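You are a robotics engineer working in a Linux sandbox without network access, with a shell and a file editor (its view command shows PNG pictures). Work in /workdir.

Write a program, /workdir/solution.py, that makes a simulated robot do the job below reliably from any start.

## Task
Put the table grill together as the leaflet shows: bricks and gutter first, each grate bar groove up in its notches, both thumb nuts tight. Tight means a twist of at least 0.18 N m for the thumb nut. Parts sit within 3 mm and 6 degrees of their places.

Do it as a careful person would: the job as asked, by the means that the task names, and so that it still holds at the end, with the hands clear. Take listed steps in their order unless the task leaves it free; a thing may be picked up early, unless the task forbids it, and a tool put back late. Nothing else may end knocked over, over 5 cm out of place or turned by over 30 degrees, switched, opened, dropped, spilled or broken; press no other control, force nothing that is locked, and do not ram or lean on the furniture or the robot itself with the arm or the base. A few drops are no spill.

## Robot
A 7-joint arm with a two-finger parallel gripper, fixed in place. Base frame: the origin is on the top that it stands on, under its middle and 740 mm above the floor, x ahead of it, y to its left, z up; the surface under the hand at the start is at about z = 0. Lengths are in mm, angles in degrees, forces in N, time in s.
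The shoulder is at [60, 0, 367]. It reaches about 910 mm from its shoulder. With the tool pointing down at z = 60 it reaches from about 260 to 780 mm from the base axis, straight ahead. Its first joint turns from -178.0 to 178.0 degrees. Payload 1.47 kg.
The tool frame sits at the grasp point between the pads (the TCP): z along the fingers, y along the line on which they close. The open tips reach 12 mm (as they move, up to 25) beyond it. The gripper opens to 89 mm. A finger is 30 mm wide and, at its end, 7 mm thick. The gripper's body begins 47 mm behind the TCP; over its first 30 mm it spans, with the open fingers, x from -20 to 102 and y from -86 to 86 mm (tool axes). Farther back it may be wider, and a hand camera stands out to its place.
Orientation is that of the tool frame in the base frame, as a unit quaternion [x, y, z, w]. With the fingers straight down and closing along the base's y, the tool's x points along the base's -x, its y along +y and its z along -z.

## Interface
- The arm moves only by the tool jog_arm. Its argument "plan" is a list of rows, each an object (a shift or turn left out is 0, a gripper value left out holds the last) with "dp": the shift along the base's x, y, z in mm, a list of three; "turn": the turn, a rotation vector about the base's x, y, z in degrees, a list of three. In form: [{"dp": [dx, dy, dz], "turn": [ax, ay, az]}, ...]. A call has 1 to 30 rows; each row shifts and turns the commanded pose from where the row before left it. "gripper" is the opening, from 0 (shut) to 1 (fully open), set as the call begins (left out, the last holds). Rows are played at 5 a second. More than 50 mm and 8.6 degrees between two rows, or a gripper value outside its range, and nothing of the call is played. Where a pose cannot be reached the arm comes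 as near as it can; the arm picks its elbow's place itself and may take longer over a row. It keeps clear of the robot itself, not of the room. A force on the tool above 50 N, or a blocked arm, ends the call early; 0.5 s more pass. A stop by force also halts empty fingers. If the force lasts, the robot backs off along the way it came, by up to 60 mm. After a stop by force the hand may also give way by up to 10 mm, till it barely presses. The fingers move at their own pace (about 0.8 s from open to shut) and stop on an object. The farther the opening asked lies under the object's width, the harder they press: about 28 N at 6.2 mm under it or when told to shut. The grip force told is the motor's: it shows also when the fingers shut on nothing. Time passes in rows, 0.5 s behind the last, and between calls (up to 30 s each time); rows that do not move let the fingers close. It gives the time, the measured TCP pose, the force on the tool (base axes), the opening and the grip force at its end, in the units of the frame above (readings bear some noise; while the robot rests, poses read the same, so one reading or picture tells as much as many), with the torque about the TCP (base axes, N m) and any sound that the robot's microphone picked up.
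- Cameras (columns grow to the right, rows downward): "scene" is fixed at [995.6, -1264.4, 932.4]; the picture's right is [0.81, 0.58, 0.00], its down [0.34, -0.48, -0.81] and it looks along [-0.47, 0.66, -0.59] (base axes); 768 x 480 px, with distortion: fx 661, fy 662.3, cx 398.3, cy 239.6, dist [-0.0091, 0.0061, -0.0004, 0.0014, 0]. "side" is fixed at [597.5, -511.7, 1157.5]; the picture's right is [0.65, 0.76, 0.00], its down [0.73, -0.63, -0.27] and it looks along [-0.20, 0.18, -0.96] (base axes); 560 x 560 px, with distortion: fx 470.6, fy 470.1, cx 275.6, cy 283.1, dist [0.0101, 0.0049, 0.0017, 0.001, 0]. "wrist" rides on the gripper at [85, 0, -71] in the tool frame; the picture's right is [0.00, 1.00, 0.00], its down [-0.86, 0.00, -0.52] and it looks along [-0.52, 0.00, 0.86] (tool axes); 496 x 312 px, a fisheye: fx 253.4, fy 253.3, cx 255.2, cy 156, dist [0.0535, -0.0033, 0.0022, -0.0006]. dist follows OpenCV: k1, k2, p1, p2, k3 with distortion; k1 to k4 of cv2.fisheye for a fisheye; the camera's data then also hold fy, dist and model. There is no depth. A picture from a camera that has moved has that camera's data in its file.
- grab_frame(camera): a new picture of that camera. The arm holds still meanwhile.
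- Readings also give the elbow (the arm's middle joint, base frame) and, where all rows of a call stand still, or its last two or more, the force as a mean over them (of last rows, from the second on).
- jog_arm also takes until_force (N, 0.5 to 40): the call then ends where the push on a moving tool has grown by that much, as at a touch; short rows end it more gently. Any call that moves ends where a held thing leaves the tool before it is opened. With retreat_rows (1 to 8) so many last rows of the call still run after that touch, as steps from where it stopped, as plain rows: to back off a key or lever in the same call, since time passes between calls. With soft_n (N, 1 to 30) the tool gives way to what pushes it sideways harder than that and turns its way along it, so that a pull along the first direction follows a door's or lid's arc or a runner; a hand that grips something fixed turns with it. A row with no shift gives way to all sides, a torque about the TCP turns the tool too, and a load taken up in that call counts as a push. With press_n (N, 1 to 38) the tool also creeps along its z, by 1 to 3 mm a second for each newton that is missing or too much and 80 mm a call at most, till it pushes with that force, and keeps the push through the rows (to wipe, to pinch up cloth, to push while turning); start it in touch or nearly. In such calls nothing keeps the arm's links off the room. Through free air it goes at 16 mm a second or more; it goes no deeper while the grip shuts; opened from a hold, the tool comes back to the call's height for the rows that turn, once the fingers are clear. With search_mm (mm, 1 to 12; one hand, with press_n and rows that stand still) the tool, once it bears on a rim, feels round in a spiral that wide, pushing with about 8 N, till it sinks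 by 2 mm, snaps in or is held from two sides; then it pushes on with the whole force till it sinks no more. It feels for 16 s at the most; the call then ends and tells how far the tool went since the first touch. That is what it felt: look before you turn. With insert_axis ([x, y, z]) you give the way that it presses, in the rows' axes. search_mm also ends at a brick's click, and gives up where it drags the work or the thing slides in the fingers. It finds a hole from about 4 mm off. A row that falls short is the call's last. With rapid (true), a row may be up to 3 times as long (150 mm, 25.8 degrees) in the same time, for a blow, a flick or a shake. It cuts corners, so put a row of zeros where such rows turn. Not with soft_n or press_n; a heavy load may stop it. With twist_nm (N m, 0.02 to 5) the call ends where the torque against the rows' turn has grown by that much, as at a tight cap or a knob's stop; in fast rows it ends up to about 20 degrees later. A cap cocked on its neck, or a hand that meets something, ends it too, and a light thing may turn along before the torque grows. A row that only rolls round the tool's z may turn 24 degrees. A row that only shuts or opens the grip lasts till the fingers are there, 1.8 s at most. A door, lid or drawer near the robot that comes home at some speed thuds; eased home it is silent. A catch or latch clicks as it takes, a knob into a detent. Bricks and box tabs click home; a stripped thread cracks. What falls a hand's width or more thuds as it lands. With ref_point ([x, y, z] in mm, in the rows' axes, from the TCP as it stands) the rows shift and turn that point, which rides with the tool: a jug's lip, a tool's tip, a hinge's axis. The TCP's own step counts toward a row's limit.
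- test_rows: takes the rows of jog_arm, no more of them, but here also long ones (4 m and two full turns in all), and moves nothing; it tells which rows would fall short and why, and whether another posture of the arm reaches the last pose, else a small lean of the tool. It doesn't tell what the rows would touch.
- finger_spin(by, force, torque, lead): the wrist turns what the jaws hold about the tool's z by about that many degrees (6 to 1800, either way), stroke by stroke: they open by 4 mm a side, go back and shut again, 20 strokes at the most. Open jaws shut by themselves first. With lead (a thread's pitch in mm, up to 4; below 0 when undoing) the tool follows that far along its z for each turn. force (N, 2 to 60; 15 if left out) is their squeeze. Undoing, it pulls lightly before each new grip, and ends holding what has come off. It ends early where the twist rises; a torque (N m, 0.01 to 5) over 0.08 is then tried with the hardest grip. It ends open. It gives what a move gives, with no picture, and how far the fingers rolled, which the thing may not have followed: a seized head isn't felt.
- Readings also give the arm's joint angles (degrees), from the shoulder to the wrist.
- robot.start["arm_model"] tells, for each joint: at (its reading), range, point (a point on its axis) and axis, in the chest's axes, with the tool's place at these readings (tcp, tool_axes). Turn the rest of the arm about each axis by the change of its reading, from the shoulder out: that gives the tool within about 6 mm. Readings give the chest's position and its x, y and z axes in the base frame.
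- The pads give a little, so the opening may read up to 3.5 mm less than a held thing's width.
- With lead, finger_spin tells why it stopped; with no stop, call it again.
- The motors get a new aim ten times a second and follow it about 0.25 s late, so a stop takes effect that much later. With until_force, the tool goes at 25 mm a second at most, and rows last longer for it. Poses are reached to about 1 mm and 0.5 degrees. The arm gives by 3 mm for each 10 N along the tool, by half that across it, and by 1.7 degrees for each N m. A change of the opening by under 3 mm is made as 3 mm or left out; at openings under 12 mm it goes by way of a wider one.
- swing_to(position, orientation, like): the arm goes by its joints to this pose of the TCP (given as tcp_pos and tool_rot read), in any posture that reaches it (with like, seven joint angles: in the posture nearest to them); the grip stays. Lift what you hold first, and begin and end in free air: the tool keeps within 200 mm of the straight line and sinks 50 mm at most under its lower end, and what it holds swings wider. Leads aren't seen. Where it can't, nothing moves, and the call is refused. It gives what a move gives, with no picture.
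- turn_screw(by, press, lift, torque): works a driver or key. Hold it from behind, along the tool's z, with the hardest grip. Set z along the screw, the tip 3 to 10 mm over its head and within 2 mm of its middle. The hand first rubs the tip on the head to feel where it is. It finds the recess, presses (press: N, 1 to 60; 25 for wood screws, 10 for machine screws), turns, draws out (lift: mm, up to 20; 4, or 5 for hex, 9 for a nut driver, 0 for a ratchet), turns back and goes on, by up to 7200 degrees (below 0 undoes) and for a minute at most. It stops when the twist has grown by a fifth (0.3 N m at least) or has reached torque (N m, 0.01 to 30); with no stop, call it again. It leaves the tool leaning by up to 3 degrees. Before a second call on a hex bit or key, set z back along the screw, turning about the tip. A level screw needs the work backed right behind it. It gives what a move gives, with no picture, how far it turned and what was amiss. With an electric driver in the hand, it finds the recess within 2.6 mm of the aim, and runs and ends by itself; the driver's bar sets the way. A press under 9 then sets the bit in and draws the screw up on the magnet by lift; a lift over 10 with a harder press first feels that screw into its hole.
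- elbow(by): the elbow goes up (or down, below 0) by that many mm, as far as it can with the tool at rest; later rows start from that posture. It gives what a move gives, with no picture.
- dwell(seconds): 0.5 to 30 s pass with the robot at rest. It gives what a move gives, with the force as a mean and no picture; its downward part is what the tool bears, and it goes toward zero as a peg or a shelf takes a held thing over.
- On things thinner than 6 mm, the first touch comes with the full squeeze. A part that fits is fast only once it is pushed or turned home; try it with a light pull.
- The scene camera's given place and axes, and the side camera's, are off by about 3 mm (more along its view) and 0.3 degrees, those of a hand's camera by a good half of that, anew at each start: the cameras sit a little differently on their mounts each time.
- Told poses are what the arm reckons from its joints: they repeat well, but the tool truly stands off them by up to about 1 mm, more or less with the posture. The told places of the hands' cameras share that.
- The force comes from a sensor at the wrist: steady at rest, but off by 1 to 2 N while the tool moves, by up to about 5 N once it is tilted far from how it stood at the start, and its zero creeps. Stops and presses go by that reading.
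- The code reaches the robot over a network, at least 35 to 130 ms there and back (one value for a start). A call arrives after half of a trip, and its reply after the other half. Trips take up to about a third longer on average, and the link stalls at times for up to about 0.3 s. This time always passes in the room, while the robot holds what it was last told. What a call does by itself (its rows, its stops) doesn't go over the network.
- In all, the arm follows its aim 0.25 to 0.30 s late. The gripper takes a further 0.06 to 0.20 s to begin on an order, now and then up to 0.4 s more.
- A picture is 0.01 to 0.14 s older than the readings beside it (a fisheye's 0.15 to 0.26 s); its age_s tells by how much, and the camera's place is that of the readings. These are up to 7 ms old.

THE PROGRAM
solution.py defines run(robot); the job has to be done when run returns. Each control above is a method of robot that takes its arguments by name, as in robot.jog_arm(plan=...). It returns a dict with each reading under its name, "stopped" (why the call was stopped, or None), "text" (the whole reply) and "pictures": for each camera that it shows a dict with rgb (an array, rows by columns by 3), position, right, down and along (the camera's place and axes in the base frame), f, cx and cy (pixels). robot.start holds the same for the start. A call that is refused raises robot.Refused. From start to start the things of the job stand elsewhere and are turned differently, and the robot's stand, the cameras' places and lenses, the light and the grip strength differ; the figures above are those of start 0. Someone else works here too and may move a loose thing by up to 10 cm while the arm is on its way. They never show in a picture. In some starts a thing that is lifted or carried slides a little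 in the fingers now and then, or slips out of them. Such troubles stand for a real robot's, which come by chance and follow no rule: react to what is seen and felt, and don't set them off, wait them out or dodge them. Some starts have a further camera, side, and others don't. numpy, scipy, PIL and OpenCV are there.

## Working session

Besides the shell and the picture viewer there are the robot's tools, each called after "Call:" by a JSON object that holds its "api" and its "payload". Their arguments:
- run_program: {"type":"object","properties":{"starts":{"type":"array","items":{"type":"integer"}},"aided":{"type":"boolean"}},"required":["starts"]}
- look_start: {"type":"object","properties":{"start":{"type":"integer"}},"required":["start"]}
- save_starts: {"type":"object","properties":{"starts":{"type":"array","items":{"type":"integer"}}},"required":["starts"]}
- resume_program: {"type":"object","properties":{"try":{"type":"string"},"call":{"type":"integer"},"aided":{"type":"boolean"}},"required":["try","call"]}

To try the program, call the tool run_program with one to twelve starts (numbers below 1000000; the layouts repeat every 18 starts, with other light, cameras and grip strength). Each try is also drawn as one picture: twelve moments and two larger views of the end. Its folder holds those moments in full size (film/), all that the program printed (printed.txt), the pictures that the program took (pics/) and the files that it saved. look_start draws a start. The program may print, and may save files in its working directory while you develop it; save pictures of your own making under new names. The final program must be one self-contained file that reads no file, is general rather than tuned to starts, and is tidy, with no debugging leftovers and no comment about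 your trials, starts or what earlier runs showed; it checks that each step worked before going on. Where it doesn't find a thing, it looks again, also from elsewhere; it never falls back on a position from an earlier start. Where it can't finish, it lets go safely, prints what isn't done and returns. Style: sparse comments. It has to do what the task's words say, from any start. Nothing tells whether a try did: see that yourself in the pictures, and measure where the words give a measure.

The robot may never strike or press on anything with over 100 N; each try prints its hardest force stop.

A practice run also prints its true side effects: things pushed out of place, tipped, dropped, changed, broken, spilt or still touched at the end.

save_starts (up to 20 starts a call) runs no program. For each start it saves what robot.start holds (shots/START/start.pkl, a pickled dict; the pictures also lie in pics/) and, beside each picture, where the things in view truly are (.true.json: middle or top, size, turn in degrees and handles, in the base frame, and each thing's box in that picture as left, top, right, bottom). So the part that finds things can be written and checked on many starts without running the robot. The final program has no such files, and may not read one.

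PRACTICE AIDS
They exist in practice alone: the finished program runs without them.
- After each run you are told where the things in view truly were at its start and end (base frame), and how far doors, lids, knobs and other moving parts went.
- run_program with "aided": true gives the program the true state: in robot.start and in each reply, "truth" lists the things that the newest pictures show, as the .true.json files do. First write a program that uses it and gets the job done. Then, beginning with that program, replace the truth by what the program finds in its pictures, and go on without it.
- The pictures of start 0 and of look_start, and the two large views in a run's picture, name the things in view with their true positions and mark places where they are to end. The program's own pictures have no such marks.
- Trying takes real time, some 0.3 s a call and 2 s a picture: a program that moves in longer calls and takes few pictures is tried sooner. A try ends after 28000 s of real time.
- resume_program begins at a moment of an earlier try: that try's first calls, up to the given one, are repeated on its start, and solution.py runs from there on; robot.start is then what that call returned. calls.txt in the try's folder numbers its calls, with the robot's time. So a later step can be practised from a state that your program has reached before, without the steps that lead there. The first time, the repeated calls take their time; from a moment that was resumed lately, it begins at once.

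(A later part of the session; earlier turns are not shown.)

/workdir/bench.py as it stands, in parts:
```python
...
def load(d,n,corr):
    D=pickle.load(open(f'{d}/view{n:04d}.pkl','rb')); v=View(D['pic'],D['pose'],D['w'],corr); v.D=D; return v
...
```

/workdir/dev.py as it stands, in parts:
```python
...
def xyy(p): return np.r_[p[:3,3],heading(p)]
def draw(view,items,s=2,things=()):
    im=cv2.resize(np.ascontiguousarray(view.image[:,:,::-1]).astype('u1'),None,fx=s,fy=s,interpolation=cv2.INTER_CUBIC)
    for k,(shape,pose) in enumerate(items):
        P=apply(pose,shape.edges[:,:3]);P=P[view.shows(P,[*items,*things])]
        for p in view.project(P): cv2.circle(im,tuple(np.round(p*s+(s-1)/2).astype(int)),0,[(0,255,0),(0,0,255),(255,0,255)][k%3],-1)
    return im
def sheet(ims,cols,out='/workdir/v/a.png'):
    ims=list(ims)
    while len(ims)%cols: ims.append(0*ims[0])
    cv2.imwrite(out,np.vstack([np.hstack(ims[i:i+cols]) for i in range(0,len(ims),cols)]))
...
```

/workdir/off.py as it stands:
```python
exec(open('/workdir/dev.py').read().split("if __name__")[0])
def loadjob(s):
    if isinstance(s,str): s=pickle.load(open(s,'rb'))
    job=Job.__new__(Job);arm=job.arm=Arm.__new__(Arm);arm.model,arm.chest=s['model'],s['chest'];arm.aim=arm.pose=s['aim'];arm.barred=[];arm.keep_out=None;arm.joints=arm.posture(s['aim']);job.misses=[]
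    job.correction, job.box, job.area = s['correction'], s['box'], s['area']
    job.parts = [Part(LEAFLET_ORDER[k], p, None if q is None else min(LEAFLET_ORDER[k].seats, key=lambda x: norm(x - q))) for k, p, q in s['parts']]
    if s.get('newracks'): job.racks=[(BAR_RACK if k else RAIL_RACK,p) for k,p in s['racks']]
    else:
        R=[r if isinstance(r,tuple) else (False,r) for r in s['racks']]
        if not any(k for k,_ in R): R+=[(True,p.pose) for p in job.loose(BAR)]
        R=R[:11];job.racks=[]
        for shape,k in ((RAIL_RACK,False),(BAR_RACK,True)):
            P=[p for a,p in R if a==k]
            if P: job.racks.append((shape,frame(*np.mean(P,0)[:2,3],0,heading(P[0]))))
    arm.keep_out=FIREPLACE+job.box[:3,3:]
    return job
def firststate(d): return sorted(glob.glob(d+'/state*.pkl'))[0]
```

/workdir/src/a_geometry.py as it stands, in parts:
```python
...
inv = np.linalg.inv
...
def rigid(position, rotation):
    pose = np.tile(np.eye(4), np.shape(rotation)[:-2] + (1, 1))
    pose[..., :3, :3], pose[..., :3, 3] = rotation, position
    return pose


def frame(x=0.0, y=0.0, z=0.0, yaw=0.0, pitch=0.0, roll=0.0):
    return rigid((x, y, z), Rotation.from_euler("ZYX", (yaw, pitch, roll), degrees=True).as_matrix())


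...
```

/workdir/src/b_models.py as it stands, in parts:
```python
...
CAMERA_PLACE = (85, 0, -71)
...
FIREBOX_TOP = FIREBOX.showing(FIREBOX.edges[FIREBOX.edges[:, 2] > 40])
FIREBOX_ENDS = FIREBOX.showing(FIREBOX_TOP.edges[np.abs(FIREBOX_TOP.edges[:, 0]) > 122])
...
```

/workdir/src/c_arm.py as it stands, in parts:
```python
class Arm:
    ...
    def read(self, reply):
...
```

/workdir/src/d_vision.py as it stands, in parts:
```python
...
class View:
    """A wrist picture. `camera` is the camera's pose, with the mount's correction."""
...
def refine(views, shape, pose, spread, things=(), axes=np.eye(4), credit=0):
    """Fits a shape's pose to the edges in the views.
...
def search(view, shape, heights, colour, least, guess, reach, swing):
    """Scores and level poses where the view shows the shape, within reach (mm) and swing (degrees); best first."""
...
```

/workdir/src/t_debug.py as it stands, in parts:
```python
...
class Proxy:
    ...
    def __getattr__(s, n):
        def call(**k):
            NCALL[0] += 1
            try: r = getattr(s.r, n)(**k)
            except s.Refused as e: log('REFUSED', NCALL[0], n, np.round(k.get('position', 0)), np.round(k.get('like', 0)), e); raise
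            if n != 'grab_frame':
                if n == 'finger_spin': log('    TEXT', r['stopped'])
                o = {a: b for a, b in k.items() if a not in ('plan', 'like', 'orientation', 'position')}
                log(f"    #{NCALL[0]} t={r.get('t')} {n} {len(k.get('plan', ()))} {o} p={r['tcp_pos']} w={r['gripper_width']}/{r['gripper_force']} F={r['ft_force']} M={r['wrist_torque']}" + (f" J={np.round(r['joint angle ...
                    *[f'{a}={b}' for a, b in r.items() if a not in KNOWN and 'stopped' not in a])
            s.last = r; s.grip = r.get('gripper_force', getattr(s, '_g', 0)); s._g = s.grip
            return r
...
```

View /workdir/runs/057_start133/film.png

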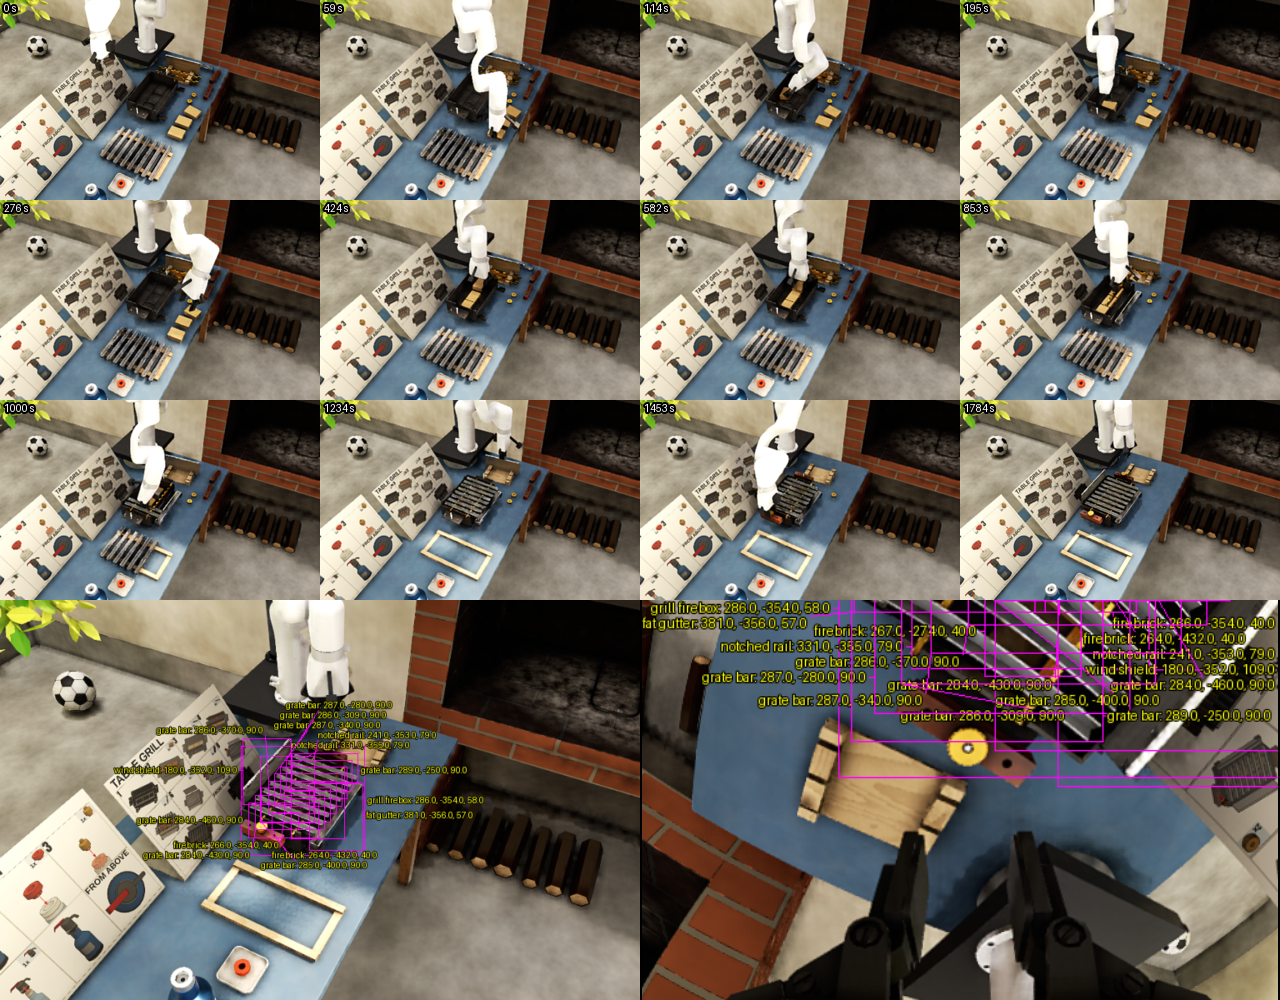

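```bash
cd /workdir; ls runs/057_start133/pics | grep wrist.png | head -50 | tr '\n' ' '; cat runs/057_start133/pics/001_wrist.json | head -30; sed -n 20,190p runs/057_start133/calls.txt | tr '\n' ';' | sed 's/jog_arm/J/g; s/swing_to/S/g; s/grab_frame/PIC/g'
```

```text
000_wrist.png 003_wrist.png 007_wrist.png 011_wrist.png 014_wrist.png 018_wrist.png 022_wrist.png 025_wrist.png 029_wrist.png 034_wrist.png 038_wrist.png 049_wrist.png 053_wrist.png 056_wrist.png 061_wrist.png 064_wrist.png 068_wrist.png 075_wrist.png 088_wrist.png 092_wrist.png 095_wrist.png 100_wrist.png 103_wrist.png 107_wrist.png 125_wrist.png 128_wrist.png 132_wrist.png 138_wrist.png 159_wrist.png 162_wrist.png 165_wrist.png 170_wrist.png 173_wrist.png 181_wrist.png 203_wrist.png 207_wrist.png 210_wrist.png 218_wrist.png 228_wrist.png 232_wrist.png 235_wrist.png 244_wrist.png 247_wrist.png 250_wrist.png 255_wrist.png 258_wrist.png 265_wrist.png 446_wrist.png 449_wrist.png 457_wrist.png 20 35.3 s J;21 35.4 s PIC;22 40.2 s S;23 41.2 s J;24 41.3 s PIC;25 44.3 s J;26 46.9 s S;27 47.9 s J;28 48.0 s PIC;29 53.9 s J;30 54.9 s J;31 54.9 s PIC;32 57.6 s J;33 59.2 s J;34 60.4 s J;35 62.2 s J;36 64.8 s S;37 66.2 s J;38 67.6 s S;39 68.6 s J;40 68.7 s PIC;41 70.9 s S;42 71.9 s J;43 72.0 s PIC;44 73.3 s S;45 74.3 s J;46 74.4 s PIC;47 84.2 s J;48 85.6 s S;49 86.6 s J;50 86.7 s PIC;51 88.1 s S;52 89.1 s J;53 89.2 s PIC;54 91.2 s S;55 93.0 s J;56 93.1 s PIC;57 107.5 s J;58 109.2 s S;59 114.2 s J;60 115.2 s J;61 115.3 s PIC;62 116.1 s J;63 119.0 s J;64 120.6 s J;65 122.8 s J;66 127.0 s J;67 127.8 s J;68 129.6 s S;69 131.0 s J;70 132.5 s S;71 133.5 s J;72 133.6 s PIC;73 135.8 s S;74 136.8 s J;75 136.9 s PIC;76 138.4 s S;77 139.4 s J;78 139.5 s PIC;79 150.3 s J;80 151.8 s S;81 152.8 s J;82 152.9 s PIC;83 155.5 s S;84 156.6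 s J;85 156.6 s PIC;86 158.6 s S;87 159.6 s J;88 159.6 s PIC;89 171.7 s J;90 173.2 s S;91 177.8 s J;92 184.5 s J;93 186.1 s J;94 187.8 s J;95 189.6 s J;96 191.4 s J;97 193.2 s J;98 194.8 s J;99 196.1 s J;100 197.8 s J;101 199.2 s S;102 200.2 s J;103 200.3 s PIC;104 202.2 s S;105 203.2 s J;106 203.3 s PIC;107 205.3 s S;108 207.1 s J;109 207.1 s PIC;110 217.8 s J;111 218.9 s S;112 223.6 s J;113 224.6 s J;114 224.7 s PIC;115 225.5 s J;116 228.1 s J;117 229.8 s J;118 232.0 s J;119 236.2 s J;120 237.0 s J;121 239.4 s S;122 240.8 s J;123 242.4 s J;124 249.5 s J;125 250.9 s J;126 252.3 s J;127 253.6 s J;128 255.2 s J;129 257.0 s J;130 259.2 s S;131 260.2 s J;132 260.2 s PIC;133 262.1 s S;134 263.1 s J;135 263.2 s PIC;136 264.6 s S;137 265.6 s J;138 265.6 s PIC;139 275.7 s J;140 277.2 s S;141 278.2 s J;142 278.3 s PIC;143 284.1 s J;144 285.2 s J;145 285.2 s PIC;146 287.9 s J;147 289.5 s J;148 290.7 s J;149 292.3 s J;150 295.0 s S;151 296.0 s J;152 296.1 s PIC;153 297.7 s J;154 299.3 s J;155 302.3 s J;156 303.1 s J;157 305.0 s J;158 305.8 s J;159 306.6 s J;160 308.4 s J;161 309.3 s J;162 310.1 s J;163 311.7 s J;164 312.5 s J;165 313.5 s J;166 317.5 s J;167 318.9 s J;168 320.1 s J;169 321.5 s J;170 322.3 s S;171 323.4 s J;172 323.4 s PIC;173 325.1 s J;174 327.4 s S;175 328.6 s J;176 328.7 s PIC;177 334.6 s J;178 335.6 s J;179 335.6 s PIC;180 338.3 s J;181 339.9 s J;182 341.1 s J;183 342.9 s J;184 345.8 s S;185 346.8 s J;186 346.9 s PIC;187 348.4 s J;188 350.1 s J;189 354.8 s J;190 356.2 s J;cat: runs/057_start133/pics/001_wrist.json: No such file or directory
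```

```bash
cd /workdir; rm -f v/a.png; python - <<'E'
import cv2,glob,numpy as np
F=sorted(glob.glob('runs/057_start133/pics/*_wrist.png'))[10:30]
ims=[]
for f in F:
    im=cv2.imread(f);im=(255*(im/255)**0.7).astype('u1');cv2.putText(im,f[-13:-10],(4,18),0,0.6,(0,255,255),2);ims.append(im)
cv2.imwrite('v/a.png',np.vstack([np.hstack(ims[i:i+4]) for i in range(0,20,4)]))
E
cat runs/057_start133/pics/049_wrist.json | tr -d ' \n' | cut -c1-500
```

```text
{"position":[156.1,-321.3,328.0],"right":[-0.8827,0.47,-0.0043],"down":[0.4016,0.7591,0.5123],"along":[0.244,0.4505,-0.8588],"f":253.4,"cx":255.2,"cy":156.0,"fy":253.3,"dist":[0.0535,-0.0033,0.0022,-0.0006],"model":"fisheye","age_s":0.197}
```

View /workdir/v/a.png

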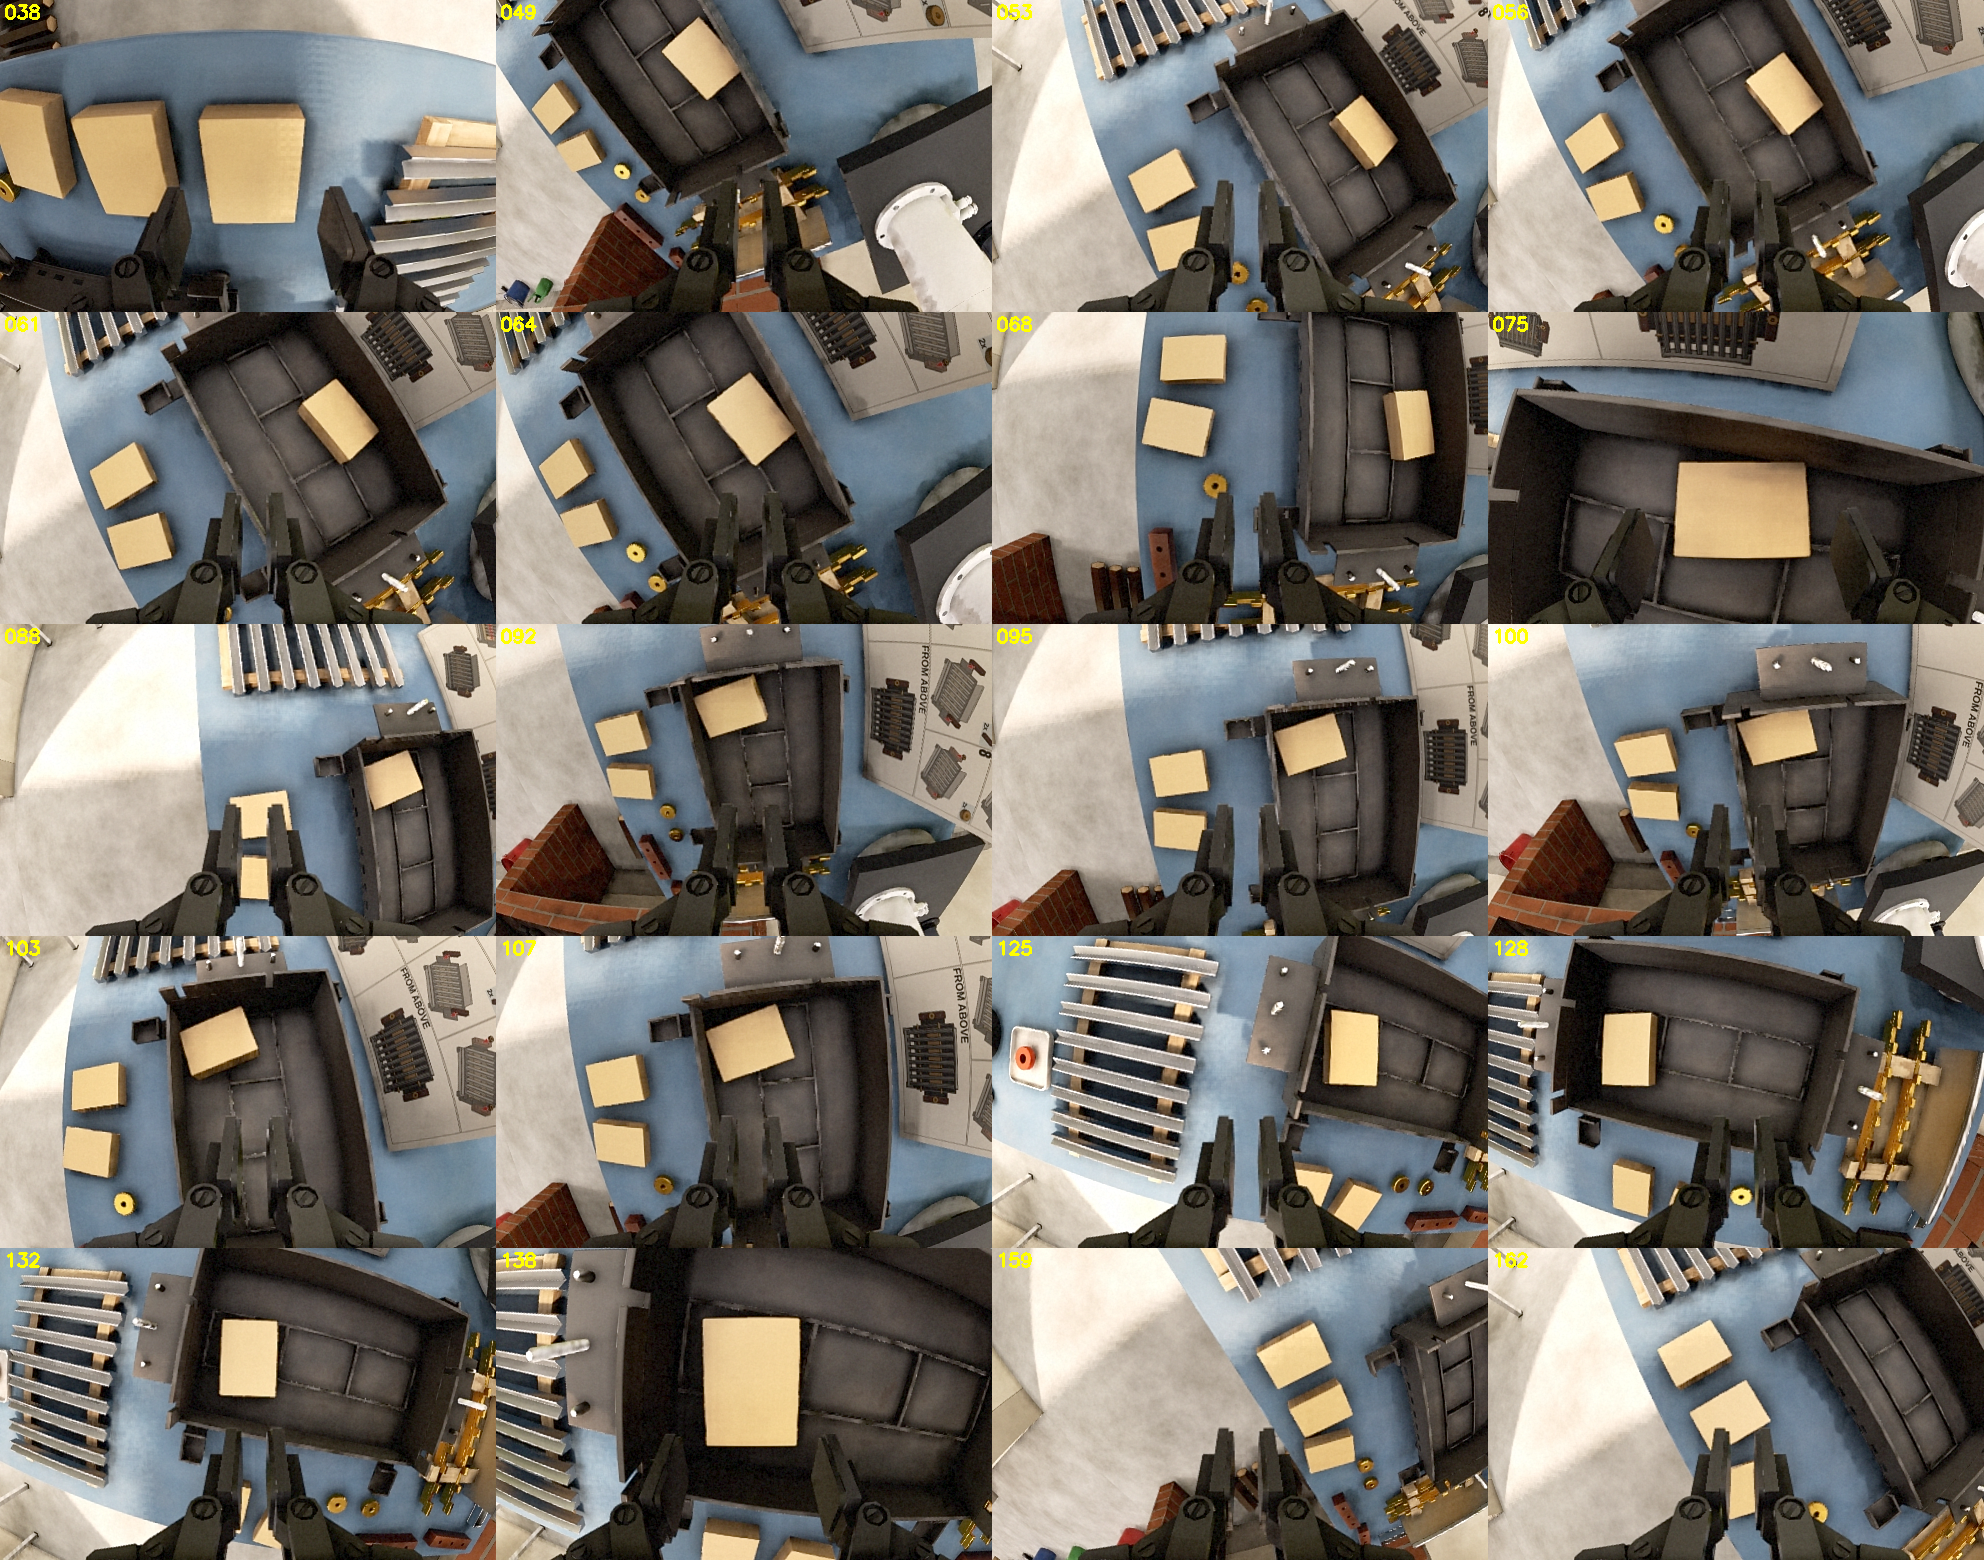

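```bash
cd /workdir; cat > bx.py <<'E'
exec(open('/workdir/off.py').read())
from PIL import Image
def pview(f,w=12):
    p=json.load(open(f[:-3]+'json'));p['rgb']=np.array(Image.open(f).convert('RGB'))
    C=np.c_[p['right'],p['down'],p['along']];T=np.array([[0,1,0],[-0.857,0,-0.515],[-0.515,0,0.857]]).T
    R=Rotation.from_matrix(C@inv(T)).as_matrix();tool=rigid(np.array(p['position'])-R@CAMERA_PLACE,R)
    return View(p,tool,w,np.eye(4))
if __name__=='__main__':
    g=frame(269,-312.5,0,91)
    for f in sorted(glob.glob('runs/057_start133/pics/*_wrist.png'))[1:48]:
        v=pview(f);r=search(v,FIREBOX_TOP,(100,76),dark,0,g,70,10)[:1]
        if r:
            p,s=refine([v],FIREBOX_TOP,r[0][1],(4,4,0,0,0,2));print(f[-13:-10],'%.2f %.2f'%(r[0][0],s),xyy(p),v.tool[:3,3].round())
E
python bx.py
```

```text
003 0.59 0.74 [ 268.94 -312.53   -0.     90.6 ] [ 290. -331.  250.]
007 0.45 0.87 [ 267.66 -313.56   -0.     90.49] [ 305. -348.  250.]
011 0.40 0.80 [ 270.17 -315.23   -0.     90.72] [ 305. -278.  250.]
014 0.51 0.84 [ 268.83 -315.31   -0.     90.61] [ 305. -313.  250.]
018 0.03 0.22 [ 335.73 -283.88   -0.     81.28] [ 473. -404.  209.]
022 0.10 0.83 [ 269.47 -311.08   -0.     90.66] [ 473. -124.  209.]
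025 0.41 0.64 [ 268.75 -311.59   -0.     90.62] [372. -25. 221.]
029 0.02 0.28 [ 200.64 -279.39   -0.     79.42] [ 349. -578.  209.]
034 0.25 0.20 [ 336.94 -259.5    -0.     89.91] [ 472. -455.  192.]
038 0.03 0.46 [ 289.06 -325.6     0.     99.97] [ 473. -455.   67.]
049 0.40 0.82 [ 269.83 -315.05   -0.     90.86] [ 196. -247.  257.]
053 0.63 0.79 [ 270.05 -314.49   -0.     90.62] [ 396. -295.  220.]
056 0.47 0.78 [ 269.7  -314.58   -0.     90.68] [ 297. -268.  232.]
061 0.47 0.81 [ 270.02 -315.23   -0.     90.59] [ 350. -262.  193.]
064 0.42 0.62 [ 269.24 -314.2    -0.     90.61] [ 250. -260.  204.]
068 0.55 0.78 [ 270.26 -314.44   -0.     90.62] [ 409. -228.  199.]
075 0.30 0.76 [ 268.85 -313.33   -0.     90.68] [ 240. -304.   85.]
088 0.57 0.87 [ 270.73 -314.31   -0.     90.69] [ 486. -355.  237.]
092 0.50 0.83 [ 270.42 -313.64   -0.     90.51] [ 282. -382.  273.]
095 0.52 0.84 [ 270.72 -314.1    -0.     90.52] [ 384. -365.  249.]
100 0.47 0.85 [ 270.78 -313.62   -0.     90.44] [ 340. -421.  233.]
103 0.49 0.82 [ 269.8  -314.15   -0.     90.58] [ 281. -272.  190.]
107 0.45 0.91 [ 270.19 -313.56   -0.     90.47] [ 311. -342.  204.]
125 0.53 0.80 [ 268.86 -315.2    -0.     90.67] [ 358. -482.  204.]
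128 0.64 0.82 [ 268.7  -315.23   -0.     90.65] [ 306. -258.  204.]
132 0.58 0.81 [ 269.04 -314.49   -0.     90.6 ] [ 333. -369.  204.]
138 0.25 0.70 [ 268.09 -313.72   -0.     90.76] [ 315. -379.  105.]
159 0.28 0.29 [ 328.98 -322.74    0.     89.51] [ 518. -504.  228.]
162 0.53 0.75 [ 270.01 -314.37   -0.     90.64] [ 485. -329.  191.]
165 0.35 0.84 [ 270.44 -314.39   -0.     90.59] [ 503. -414.  204.]
170 0.05 0.15 [ 340.45 -364.67    0.     92.29] [ 475. -464.  192.]
173 0.04 0.06 [ 334.98 -343.68   -0.     87.57] [ 475. -464.   67.]
181 0.32 0.33 [ 269.61 -291.6    -0.     90.6 ] [ 269. -314.  191.]
203 0.31 0.24 [ 269.7  -289.2    -0.     90.44] [ 268. -314.  193.]
207 0.13 0.22 [ 339.96 -313.1     0.     92.46] [ 475. -377.  192.]
210 0.01 0.47 [ 330.07 -307.37   -0.     99.7 ] [ 474. -376.   68.]
218 0.29 0.30 [ 264.65 -375.86    0.     86.76] [ 270. -393.  193.]
228 0.28 0.30 [ 268.33 -367.31   -0.     90.52] [ 269. -392.  193.]
232 0.09 0.16 [ 327.54 -306.81   -0.    100.16] [ 489. -295.  192.]
235 0.01 0.12 [ 321.26 -321.01    0.    100.44] [ 489. -295.   67.]
244 0.09 0.13 [ 325.96 -311.11    0.     91.25] [ 393. -396.  204.]
247 0.23 0.87 [ 269.56 -311.43   -0.     90.53] [ 440. -171.  204.]
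250 0.14 0.74 [ 269.22 -311.82   -0.     90.53] [ 416. -283.  204.]
255 0.10 0.16 [ 339.24 -307.66   -0.     93.28] [ 478. -300.  191.]
258 0.01 0.25 [ 337.68 -305.02    0.     98.62] [ 478. -300.   67.]
265 0.26 0.20 [ 269.09 -261.     -0.     90.48] [ 268. -235.  192.]
446 0.09 0.21 [ 336.35 -308.75   -0.     92.87] [ 478. -300.  191.]
```

```bash
cd /workdir; rm -f v/a.png; cat > bx2.py <<'E'
__name__='x'
exec(open('/workdir/bx.py').read())
F=[f for f in sorted(glob.glob('runs/057_start133/pics/*_wrist.png')) if 228<=int(f[-13:-10])<=520]
ims=[]
for f in F[:16]:
    v=pview(f,56);a,b=frame(269.3,-312.5,0,90.6),frame(266,-353.7,0,88.9)
    print(f[-13:-10],*['%.2f %s'%(s,xyy(p)) for p,s in (refine([v],FIREBOX_TOP,g,(2,2,0,0,0,1)) for g in (a,b))],v.tool[:3,3].round())
    im=draw(v,[],1);cv2.putText(im,f[-13:-10],(4,18),0,0.6,(0,255,255),2);ims.append(im)
sheet(ims,4)
E
python bx2.py; sed -n 190,440p runs/057_start133/calls.txt | tr '\n' ';' | sed 's/jog_arm/J/g; s/swing_to/S/g; s/grab_frame/PIC/g; s/ s / /g'
```

```text
228 0.72 [ 267.81 -313.87   -0.     90.51] 0.39 [ 267.33 -355.62    0.     88.93] [ 269. -392.  193.]
232 0.83 [ 270.08 -309.39   -0.     89.95] 0.30 [ 268.74 -353.01   -0.     89.18] [ 489. -295.  192.]
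235 0.78 [ 269.35 -311.64   -0.     91.14] 0.29 [ 266.7  -354.28   -0.     88.63] [ 489. -295.   67.]
244 0.65 [ 269.63 -312.59   -0.     90.63] 0.13 [ 267.54 -353.67   -0.     89.2 ] [ 393. -396.  204.]
247 0.53 [ 269.46 -312.02   -0.     90.47] 0.27 [ 269.67 -356.19   -0.     90.17] [ 440. -171.  204.]
250 0.71 [ 269.16 -311.68   -0.     90.6 ] 0.28 [ 265.44 -353.44   -0.     88.35] [ 416. -283.  204.]
255 0.87 [ 270.21 -310.92   -0.     90.5 ] 0.25 [ 268.09 -353.1    -0.     88.63] [ 478. -300.  191.]
258 0.61 [ 269.59 -311.97   -0.     91.12] 0.32 [ 265.87 -351.78   -0.     89.45] [ 478. -300.   67.]
265 0.47 [ 269.7  -314.38   -0.     90.75] 0.22 [ 269.59 -354.85   -0.     90.2 ] [ 268. -235.  192.]
446 0.82 [ 270.26 -311.16   -0.     90.44] 0.25 [ 268.16 -352.88   -0.     88.75] [ 478. -300.  191.]
449 0.76 [ 269.28 -311.83   -0.     91.1 ] 0.31 [ 265.98 -352.38   -0.     89.22] [ 478. -300.   67.]
457 0.50 [ 269.84 -314.04   -0.     90.6 ] 0.27 [ 269.5  -354.95   -0.     89.95] [ 268. -235.  192.]
468 0.81 [ 269.53 -314.38   -0.     90.57] 0.19 [ 269.48 -353.67   -0.     90.18] [ 267. -235.  193.]
472 0.82 [ 267.54 -311.84    0.     90.49] 0.55 [ 265.56 -357.1     0.     89.48] [385.  69. 188.]
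475 0.42 [ 269.86 -311.35   -0.     90.2 ] 0.20 [ 266.42 -354.23    0.     88.8 ] [345.  68.  64.]
483 0.52 [ 269.2  -313.29    0.     90.11] 0.11 [ 265.02 -354.44   -0.     89.2 ] [ 396. -314.  191.]
190 356.2 J;191 357.4 J;192 358.8 J;193 359.6 S;194 360.7 J;195 360.7 PIC;196 362.3 J;197 365.6 S;198 366.7 J;199 366.8 PIC;200 372.7 J;201 373.7 J;202 373.8 PIC;203 376.6 J;204 378.2 J;205 379.4 J;206 380.9 J;207 382.3 J;208 383.9 S;209 385.0 J;210 385.0 PIC;211 387.4 S;212 388.4 J;213 388.4 PIC;214 390.6 S;215 392.4 J;216 392.4 PIC;217 402.3 J;218 403.7 S;219 404.7 J;220 404.8 PIC;221 410.7 J;222 411.7 J;223 411.8 PIC;224 414.4 J;225 416.0 J;226 417.2 J;227 418.9 J;228 420.9 S;229 422.0 J;230 422.0 PIC;231 423.6 J;232 425.2 J;233 428.2 J;234 429.0 J;235 430.9 J;236 431.8 J;237 432.6 J;238 434.1 J;239 435.0 J;240 435.8 J;241 437.4 J;242 438.2 J;243 439.2 J;244 441.9 J;245 442.7 J;246 443.7 J;247 444.7 J;248 445.5 J;249 446.5 J;250 448.1 J;251 448.9 J;252 449.9 J;253 452.9 J;254 453.7 J;255 454.9 J;256 456.0 J;257 456.8 J;258 458.0 J;259 460.8 J;260 461.6 J;261 462.8 J;262 464.1 J;263 464.9 J;264 465.9 J;265 467.2 J;266 468.1 J;267 469.3 J;268 472.3 J;269 473.1 J;270 474.8 J;271 475.9 J;272 476.7 J;273 477.9 J;274 479.5 J;275 480.3 J;276 481.5 J;277 483.3 J;278 484.1 J;279 485.4 J;280 487.3 J;281 488.1 J;282 489.6 J;283 490.6 J;284 491.4 J;285 492.9 J;286 495.5 J;287 496.3 J;288 497.5 J;289 499.0 J;290 499.8 J;291 501.0 J;292 504.3 J;293 505.1 J;294 506.8 J;295 508.0 J;296 508.8 J;297 510.2 J;298 511.4 J;299 512.2 J;300 513.6 J;301 515.8 J;302 516.6 J;303 517.8 J;304 519.3 J;305 520.1 J;306 521.8 J;307 523.0 J;308 523.8 J;309 525.6 J;310 528.2 J;311 529.1 J;312 530.7 J;313 532.2 J;314 533.0 J;315 534.5 J;316 537.5 J;317 538.4 J;318 540.0 J;319 541.1 J;320 542.1 J;321 543.5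 J;322 544.8 J;323 545.6 J;324 547.4 J;325 549.6 J;326 550.4 J;327 551.8 J;328 553.2 J;329 554.1 J;330 555.7 J;331 557.1 J;332 557.9 J;333 559.8 J;334 562.1 J;335 563.0 J;336 564.8 J;337 566.2 J;338 567.0 J;339 568.6 J;340 571.0 J;341 571.8 J;342 573.4 J;343 574.8 J;344 575.6 J;345 577.5 J;346 578.9 J;347 579.8 J;348 581.8 J;349 584.2 J;350 585.0 J;351 586.6 J;352 587.9 J;353 588.8 J;354 590.2 J;355 593.1 J;356 593.9 J;357 595.7 J;358 596.9 J;359 597.7 J;360 599.7 J;361 601.2 J;362 602.0 J;363 603.8 J;364 605.9 J;365 606.8 J;366 608.4 J;367 610.3 J;368 611.1 J;369 612.9 J;370 614.2 J;371 615.0 J;372 617.2 J;373 619.8 J;374 620.7 J;375 622.7 J;376 624.3 J;377 625.1 J;378 626.7 J;379 628.6 J;380 629.4 J;381 631.2 J;382 633.0 J;383 633.8 J;384 636.0 J;385 637.3 J;386 638.1 J;387 639.8 J;388 642.5 J;389 643.7 J;390 645.1 J;391 647.2 S;392 648.9 J;393 650.7 J;394 656.2 J;395 657.4 J;396 658.8 J;397 660.0 J;398 661.6 J;399 663.2 J;400 664.1 S;401 665.1 J;402 665.1 PIC;403 671.0 J;404 672.0 J;405 672.1 PIC;406 674.8 J;407 676.8 J;408 678.0 J;409 679.6 J;410 681.7 S;411 682.7 J;412 682.8 PIC;413 684.4 J;414 686.0 J;415 689.2 J;416 690.0 J;417 693.5 J;418 694.9 J;419 696.1 J;420 697.5 J;421 698.3 S;422 699.4 J;423 699.4 PIC;424 701.5 J;425 703.7 S;426 704.7 J;427 704.8 PIC;428 710.9 J;429 711.9 J;430 712.0 PIC;431 714.7 J;432 716.3 J;433 717.5 J;434 719.3 J;435 722.3 S;436 723.3 J;437 723.4 PIC;438 724.8 J;439 726.4 J;440 729.7 J;
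```

View /workdir/v/a.png

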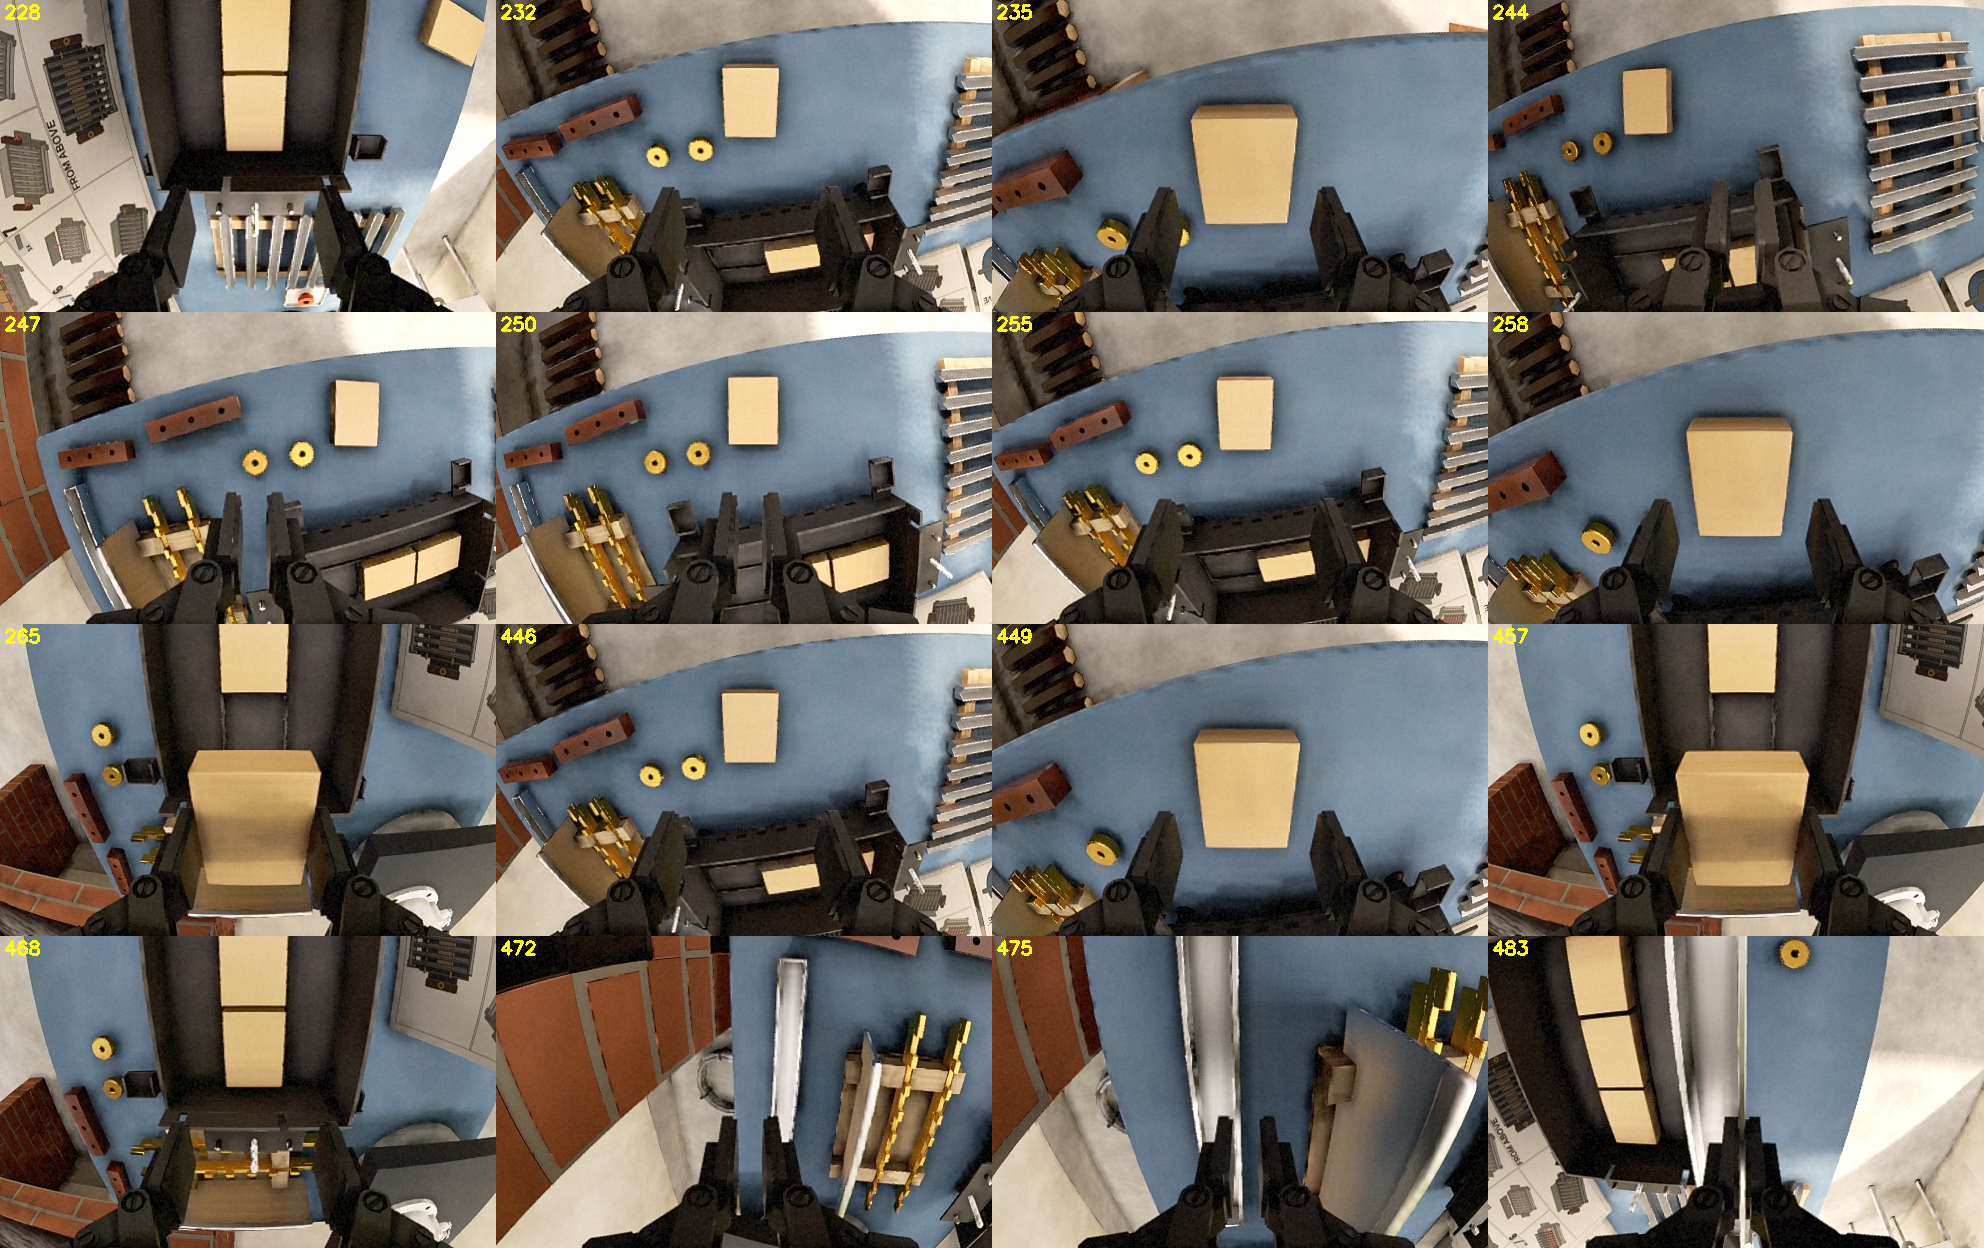

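```bash
cd /workdir; cat > bx3.py <<'E'
__name__='x'
exec(open('/workdir/bx.py').read())
F=[f for f in sorted(glob.glob('runs/057_start133/pics/*_wrist.png')) if 483<=int(f[-13:-10])]
for f in F:
    v=pview(f,20);a,b=frame(269.3,-312.5,0,90.6),frame(266,-353.7,0,88.9)
    print(f[-13:-10],*['%.2f'%(s) for p,s in (refine([v],FIREBOX_ENDS,g,(2,2,0,0,0,1)) for g in (a,b))],v.tool[:3,3].round(),end=' | ')
E
python bx3.py
```

```text
483 0.79 0.14 [ 396. -314.  191.] | 500 0.76 0.10 [ 395. -273.  191.] | 504 0.75 0.17 [305. -92. 195.] | 508 0.33 0.00 [302. -92.  75.] | 515 0.00 0.89 [ 311. -219.  190.] | 518 0.16 0.81 [343. -50. 231.] | 521 0.12 0.81 [ 333. -139.  204.] | 526 0.11 0.54 [305. -93. 195.] | 529 0.33 0.00 [302. -92.  75.] | 536 0.24 0.59 [ 334. -313.  194.] | 539 0.21 0.84 [ 269. -314.  270.] | 542 0.21 0.67 [ 339. -313.  270.] | 545 0.24 0.80 [ 219. -314.  270.] | 570 0.27 0.66 [ 329. -357.  195.] | 574 0.19 0.47 [305. -47. 195.] | 578 0.00 0.00 [300. -47.  75.] | 585 0.25 0.56 [ 240. -354.  194.] | 595 0.24 0.56 [ 240. -354.  194.] | 599 0.43 0.73 [ 483. -635.  194.] | 602 0.00 0.00 [ 483. -635.   77.] | 610 0.26 0.87 [ 289. -460.  195.] | 621 0.16 0.78 [ 289. -460.  195.] | 625 0.46 0.67 [ 448. -635.  194.] | 628 0.00 0.00 [ 448. -634.   77.] | 635 0.37 0.78 [ 290. -431.  195.] | 645 0.33 0.80 [ 290. -430.  195.] | 649 0.27 0.72 [ 412. -634.  194.] | 652 0.00 0.00 [ 412. -635.   77.] | 659 0.42 0.77 [ 290. -401.  195.] | 668 0.40 0.71 [ 290. -400.  195.] | 672 0.36 0.81 [ 374. -639.  193.] | 676 0.00 0.00 [ 375. -640.   76.] | 683 0.34 0.73 [ 286. -371.  194.] | 692 0.40 0.59 [ 270. -370.  194.] | 696 0.27 0.70 [ 339. -654.  194.] | 699 0.00 0.00 [ 339. -640.   76.] | 706 0.37 0.65 [ 286. -340.  194.] | 716 0.36 0.61 [ 271. -340.  194.] | 720 0.42 0.71 [ 303.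 -654.  194.] | 723 0.00 0.00 [ 303. -640.   76.] | 730 0.27 0.69 [ 286. -310.  194.] | 739 0.24 0.63 [ 301. -311.  194.] | 743 0.55 0.67 [ 267. -654.  193.] | 746 0.00 0.00 [ 268. -639.   76.] | 754 0.26 0.72 [ 288. -281.  194.] | 763 0.23 0.65 [ 302. -280.  195.] | 767 0.12 0.63 [ 231. -654.  194.] | 770 0.00 0.00 [ 232. -639.   76.] | 777 0.22 0.77 [ 289. -250.  194.] | 786 0.26 0.76 [ 303. -250.  194.] | 790 0.20 0.82 [325.   1. 250.] | 794 0.16 0.86 [297.  -2. 130.] | 801 0.29 0.54 [ 178. -353.  249.] | 811 0.29 0.69 [ 177. -383.  249.] | 815 0.07 0.80 [ 509. -114.  189.] | 818 0.00 0.00 [ 509. -114.   64.] | 825 0.45 0.72 [ 261. -519.  189.] | 838 0.38 0.76 [ 260. -518.  189.] | 842 0.00 0.00 [497.   3. 181.] | 845 0.00 0.00 [499.  29.  64.] | 852 0.23 0.72 [ 270. -191.  189.] | 862 0.30 0.77 [ 268. -192.  189.] | 866 0.50 0.65 [ 445. -229.  184.] | 870 0.00 0.17 [ 444. -229.   59.] | 877 0.36 0.71 [ 261. -519.  191.] | 898 0.15 0.70 [ 446. -174.  184.] | 901 0.24 0.90 [ 446. -174.   59.] | 908 0.01 0.56 [ 269. -192.  191.] | 
```

```bash
cd /workdir; rm -f v/a.png; python - <<'E'
import glob,re
P=sorted(int(f[-13:-10]) for f in glob.glob('runs/057_start133/pics/*_wrist.png'))[1:]
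L=open('runs/057_start133/calls.txt').read().split('\n');k=0;out=[]
for l in L:
    if 'grab_frame' in l: l+=f' <{P[k]}>';k+=1
    out.append(l)
i=[j for j,l in enumerate(out) if '<500>' in l][0]
print('\n'.join(out[i:i+34]))
import cv2,numpy as np
ims=[]
for n in (504,508,515,518,521,526):
    im=cv2.imread(f'runs/057_start133/pics/{n}_wrist.png');im=(255*(im/255)**0.7).astype('u1');cv2.putText(im,str(n),(4,18),0,0.6,(0,255,255),2);ims.append(im)
cv2.imwrite('v/a.png',np.vstack([np.hstack(ims[i:i+3]) for i in (0,3)]))
E
grep -h "^FELL" runs/0[345]*/log.txt | awk '{print}' | sed 's/.*\[//; s/\]//' | awk '{print int($3/10)*10}' | sort -n | uniq -c
```

```text
454 748.3 s grab_frame <500>
455 750.5 s jog_arm
456 752.2 s swing_to
457 753.2 s jog_arm
458 753.2 s grab_frame <504>
459 759.7 s jog_arm
460 760.7 s jog_arm
461 760.8 s grab_frame <508>
462 763.5 s jog_arm
463 765.1 s jog_arm
464 766.3 s jog_arm
465 767.8 s jog_arm
466 770.0 s swing_to
467 771.1 s jog_arm
468 771.2 s grab_frame <515>
469 772.9 s swing_to
470 773.9 s jog_arm
471 774.0 s grab_frame <518>
472 775.4 s swing_to
473 776.4 s jog_arm
474 776.5 s grab_frame <521>
475 808.5 s jog_arm
476 810.2 s swing_to
477 811.2 s jog_arm
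478 811.3 s grab_frame <526>
479 817.7 s jog_arm
480 818.7 s jog_arm
481 818.8 s grab_frame <529>
482 821.7 s jog_arm
483 823.5 s jog_arm
484 825.0 s jog_arm
485 826.7 s jog_arm
486 828.9 s swing_to
487 829.9 s jog_arm
     44 0
     25 10
     13 20
     13 30
      3 40
      3 50
      1 60
      1 70
     13 100
      5 110
      6 120
      2 130
      3 140
     94 150
     53 160
      9 170
      6 180
      3 190
      2 200
```

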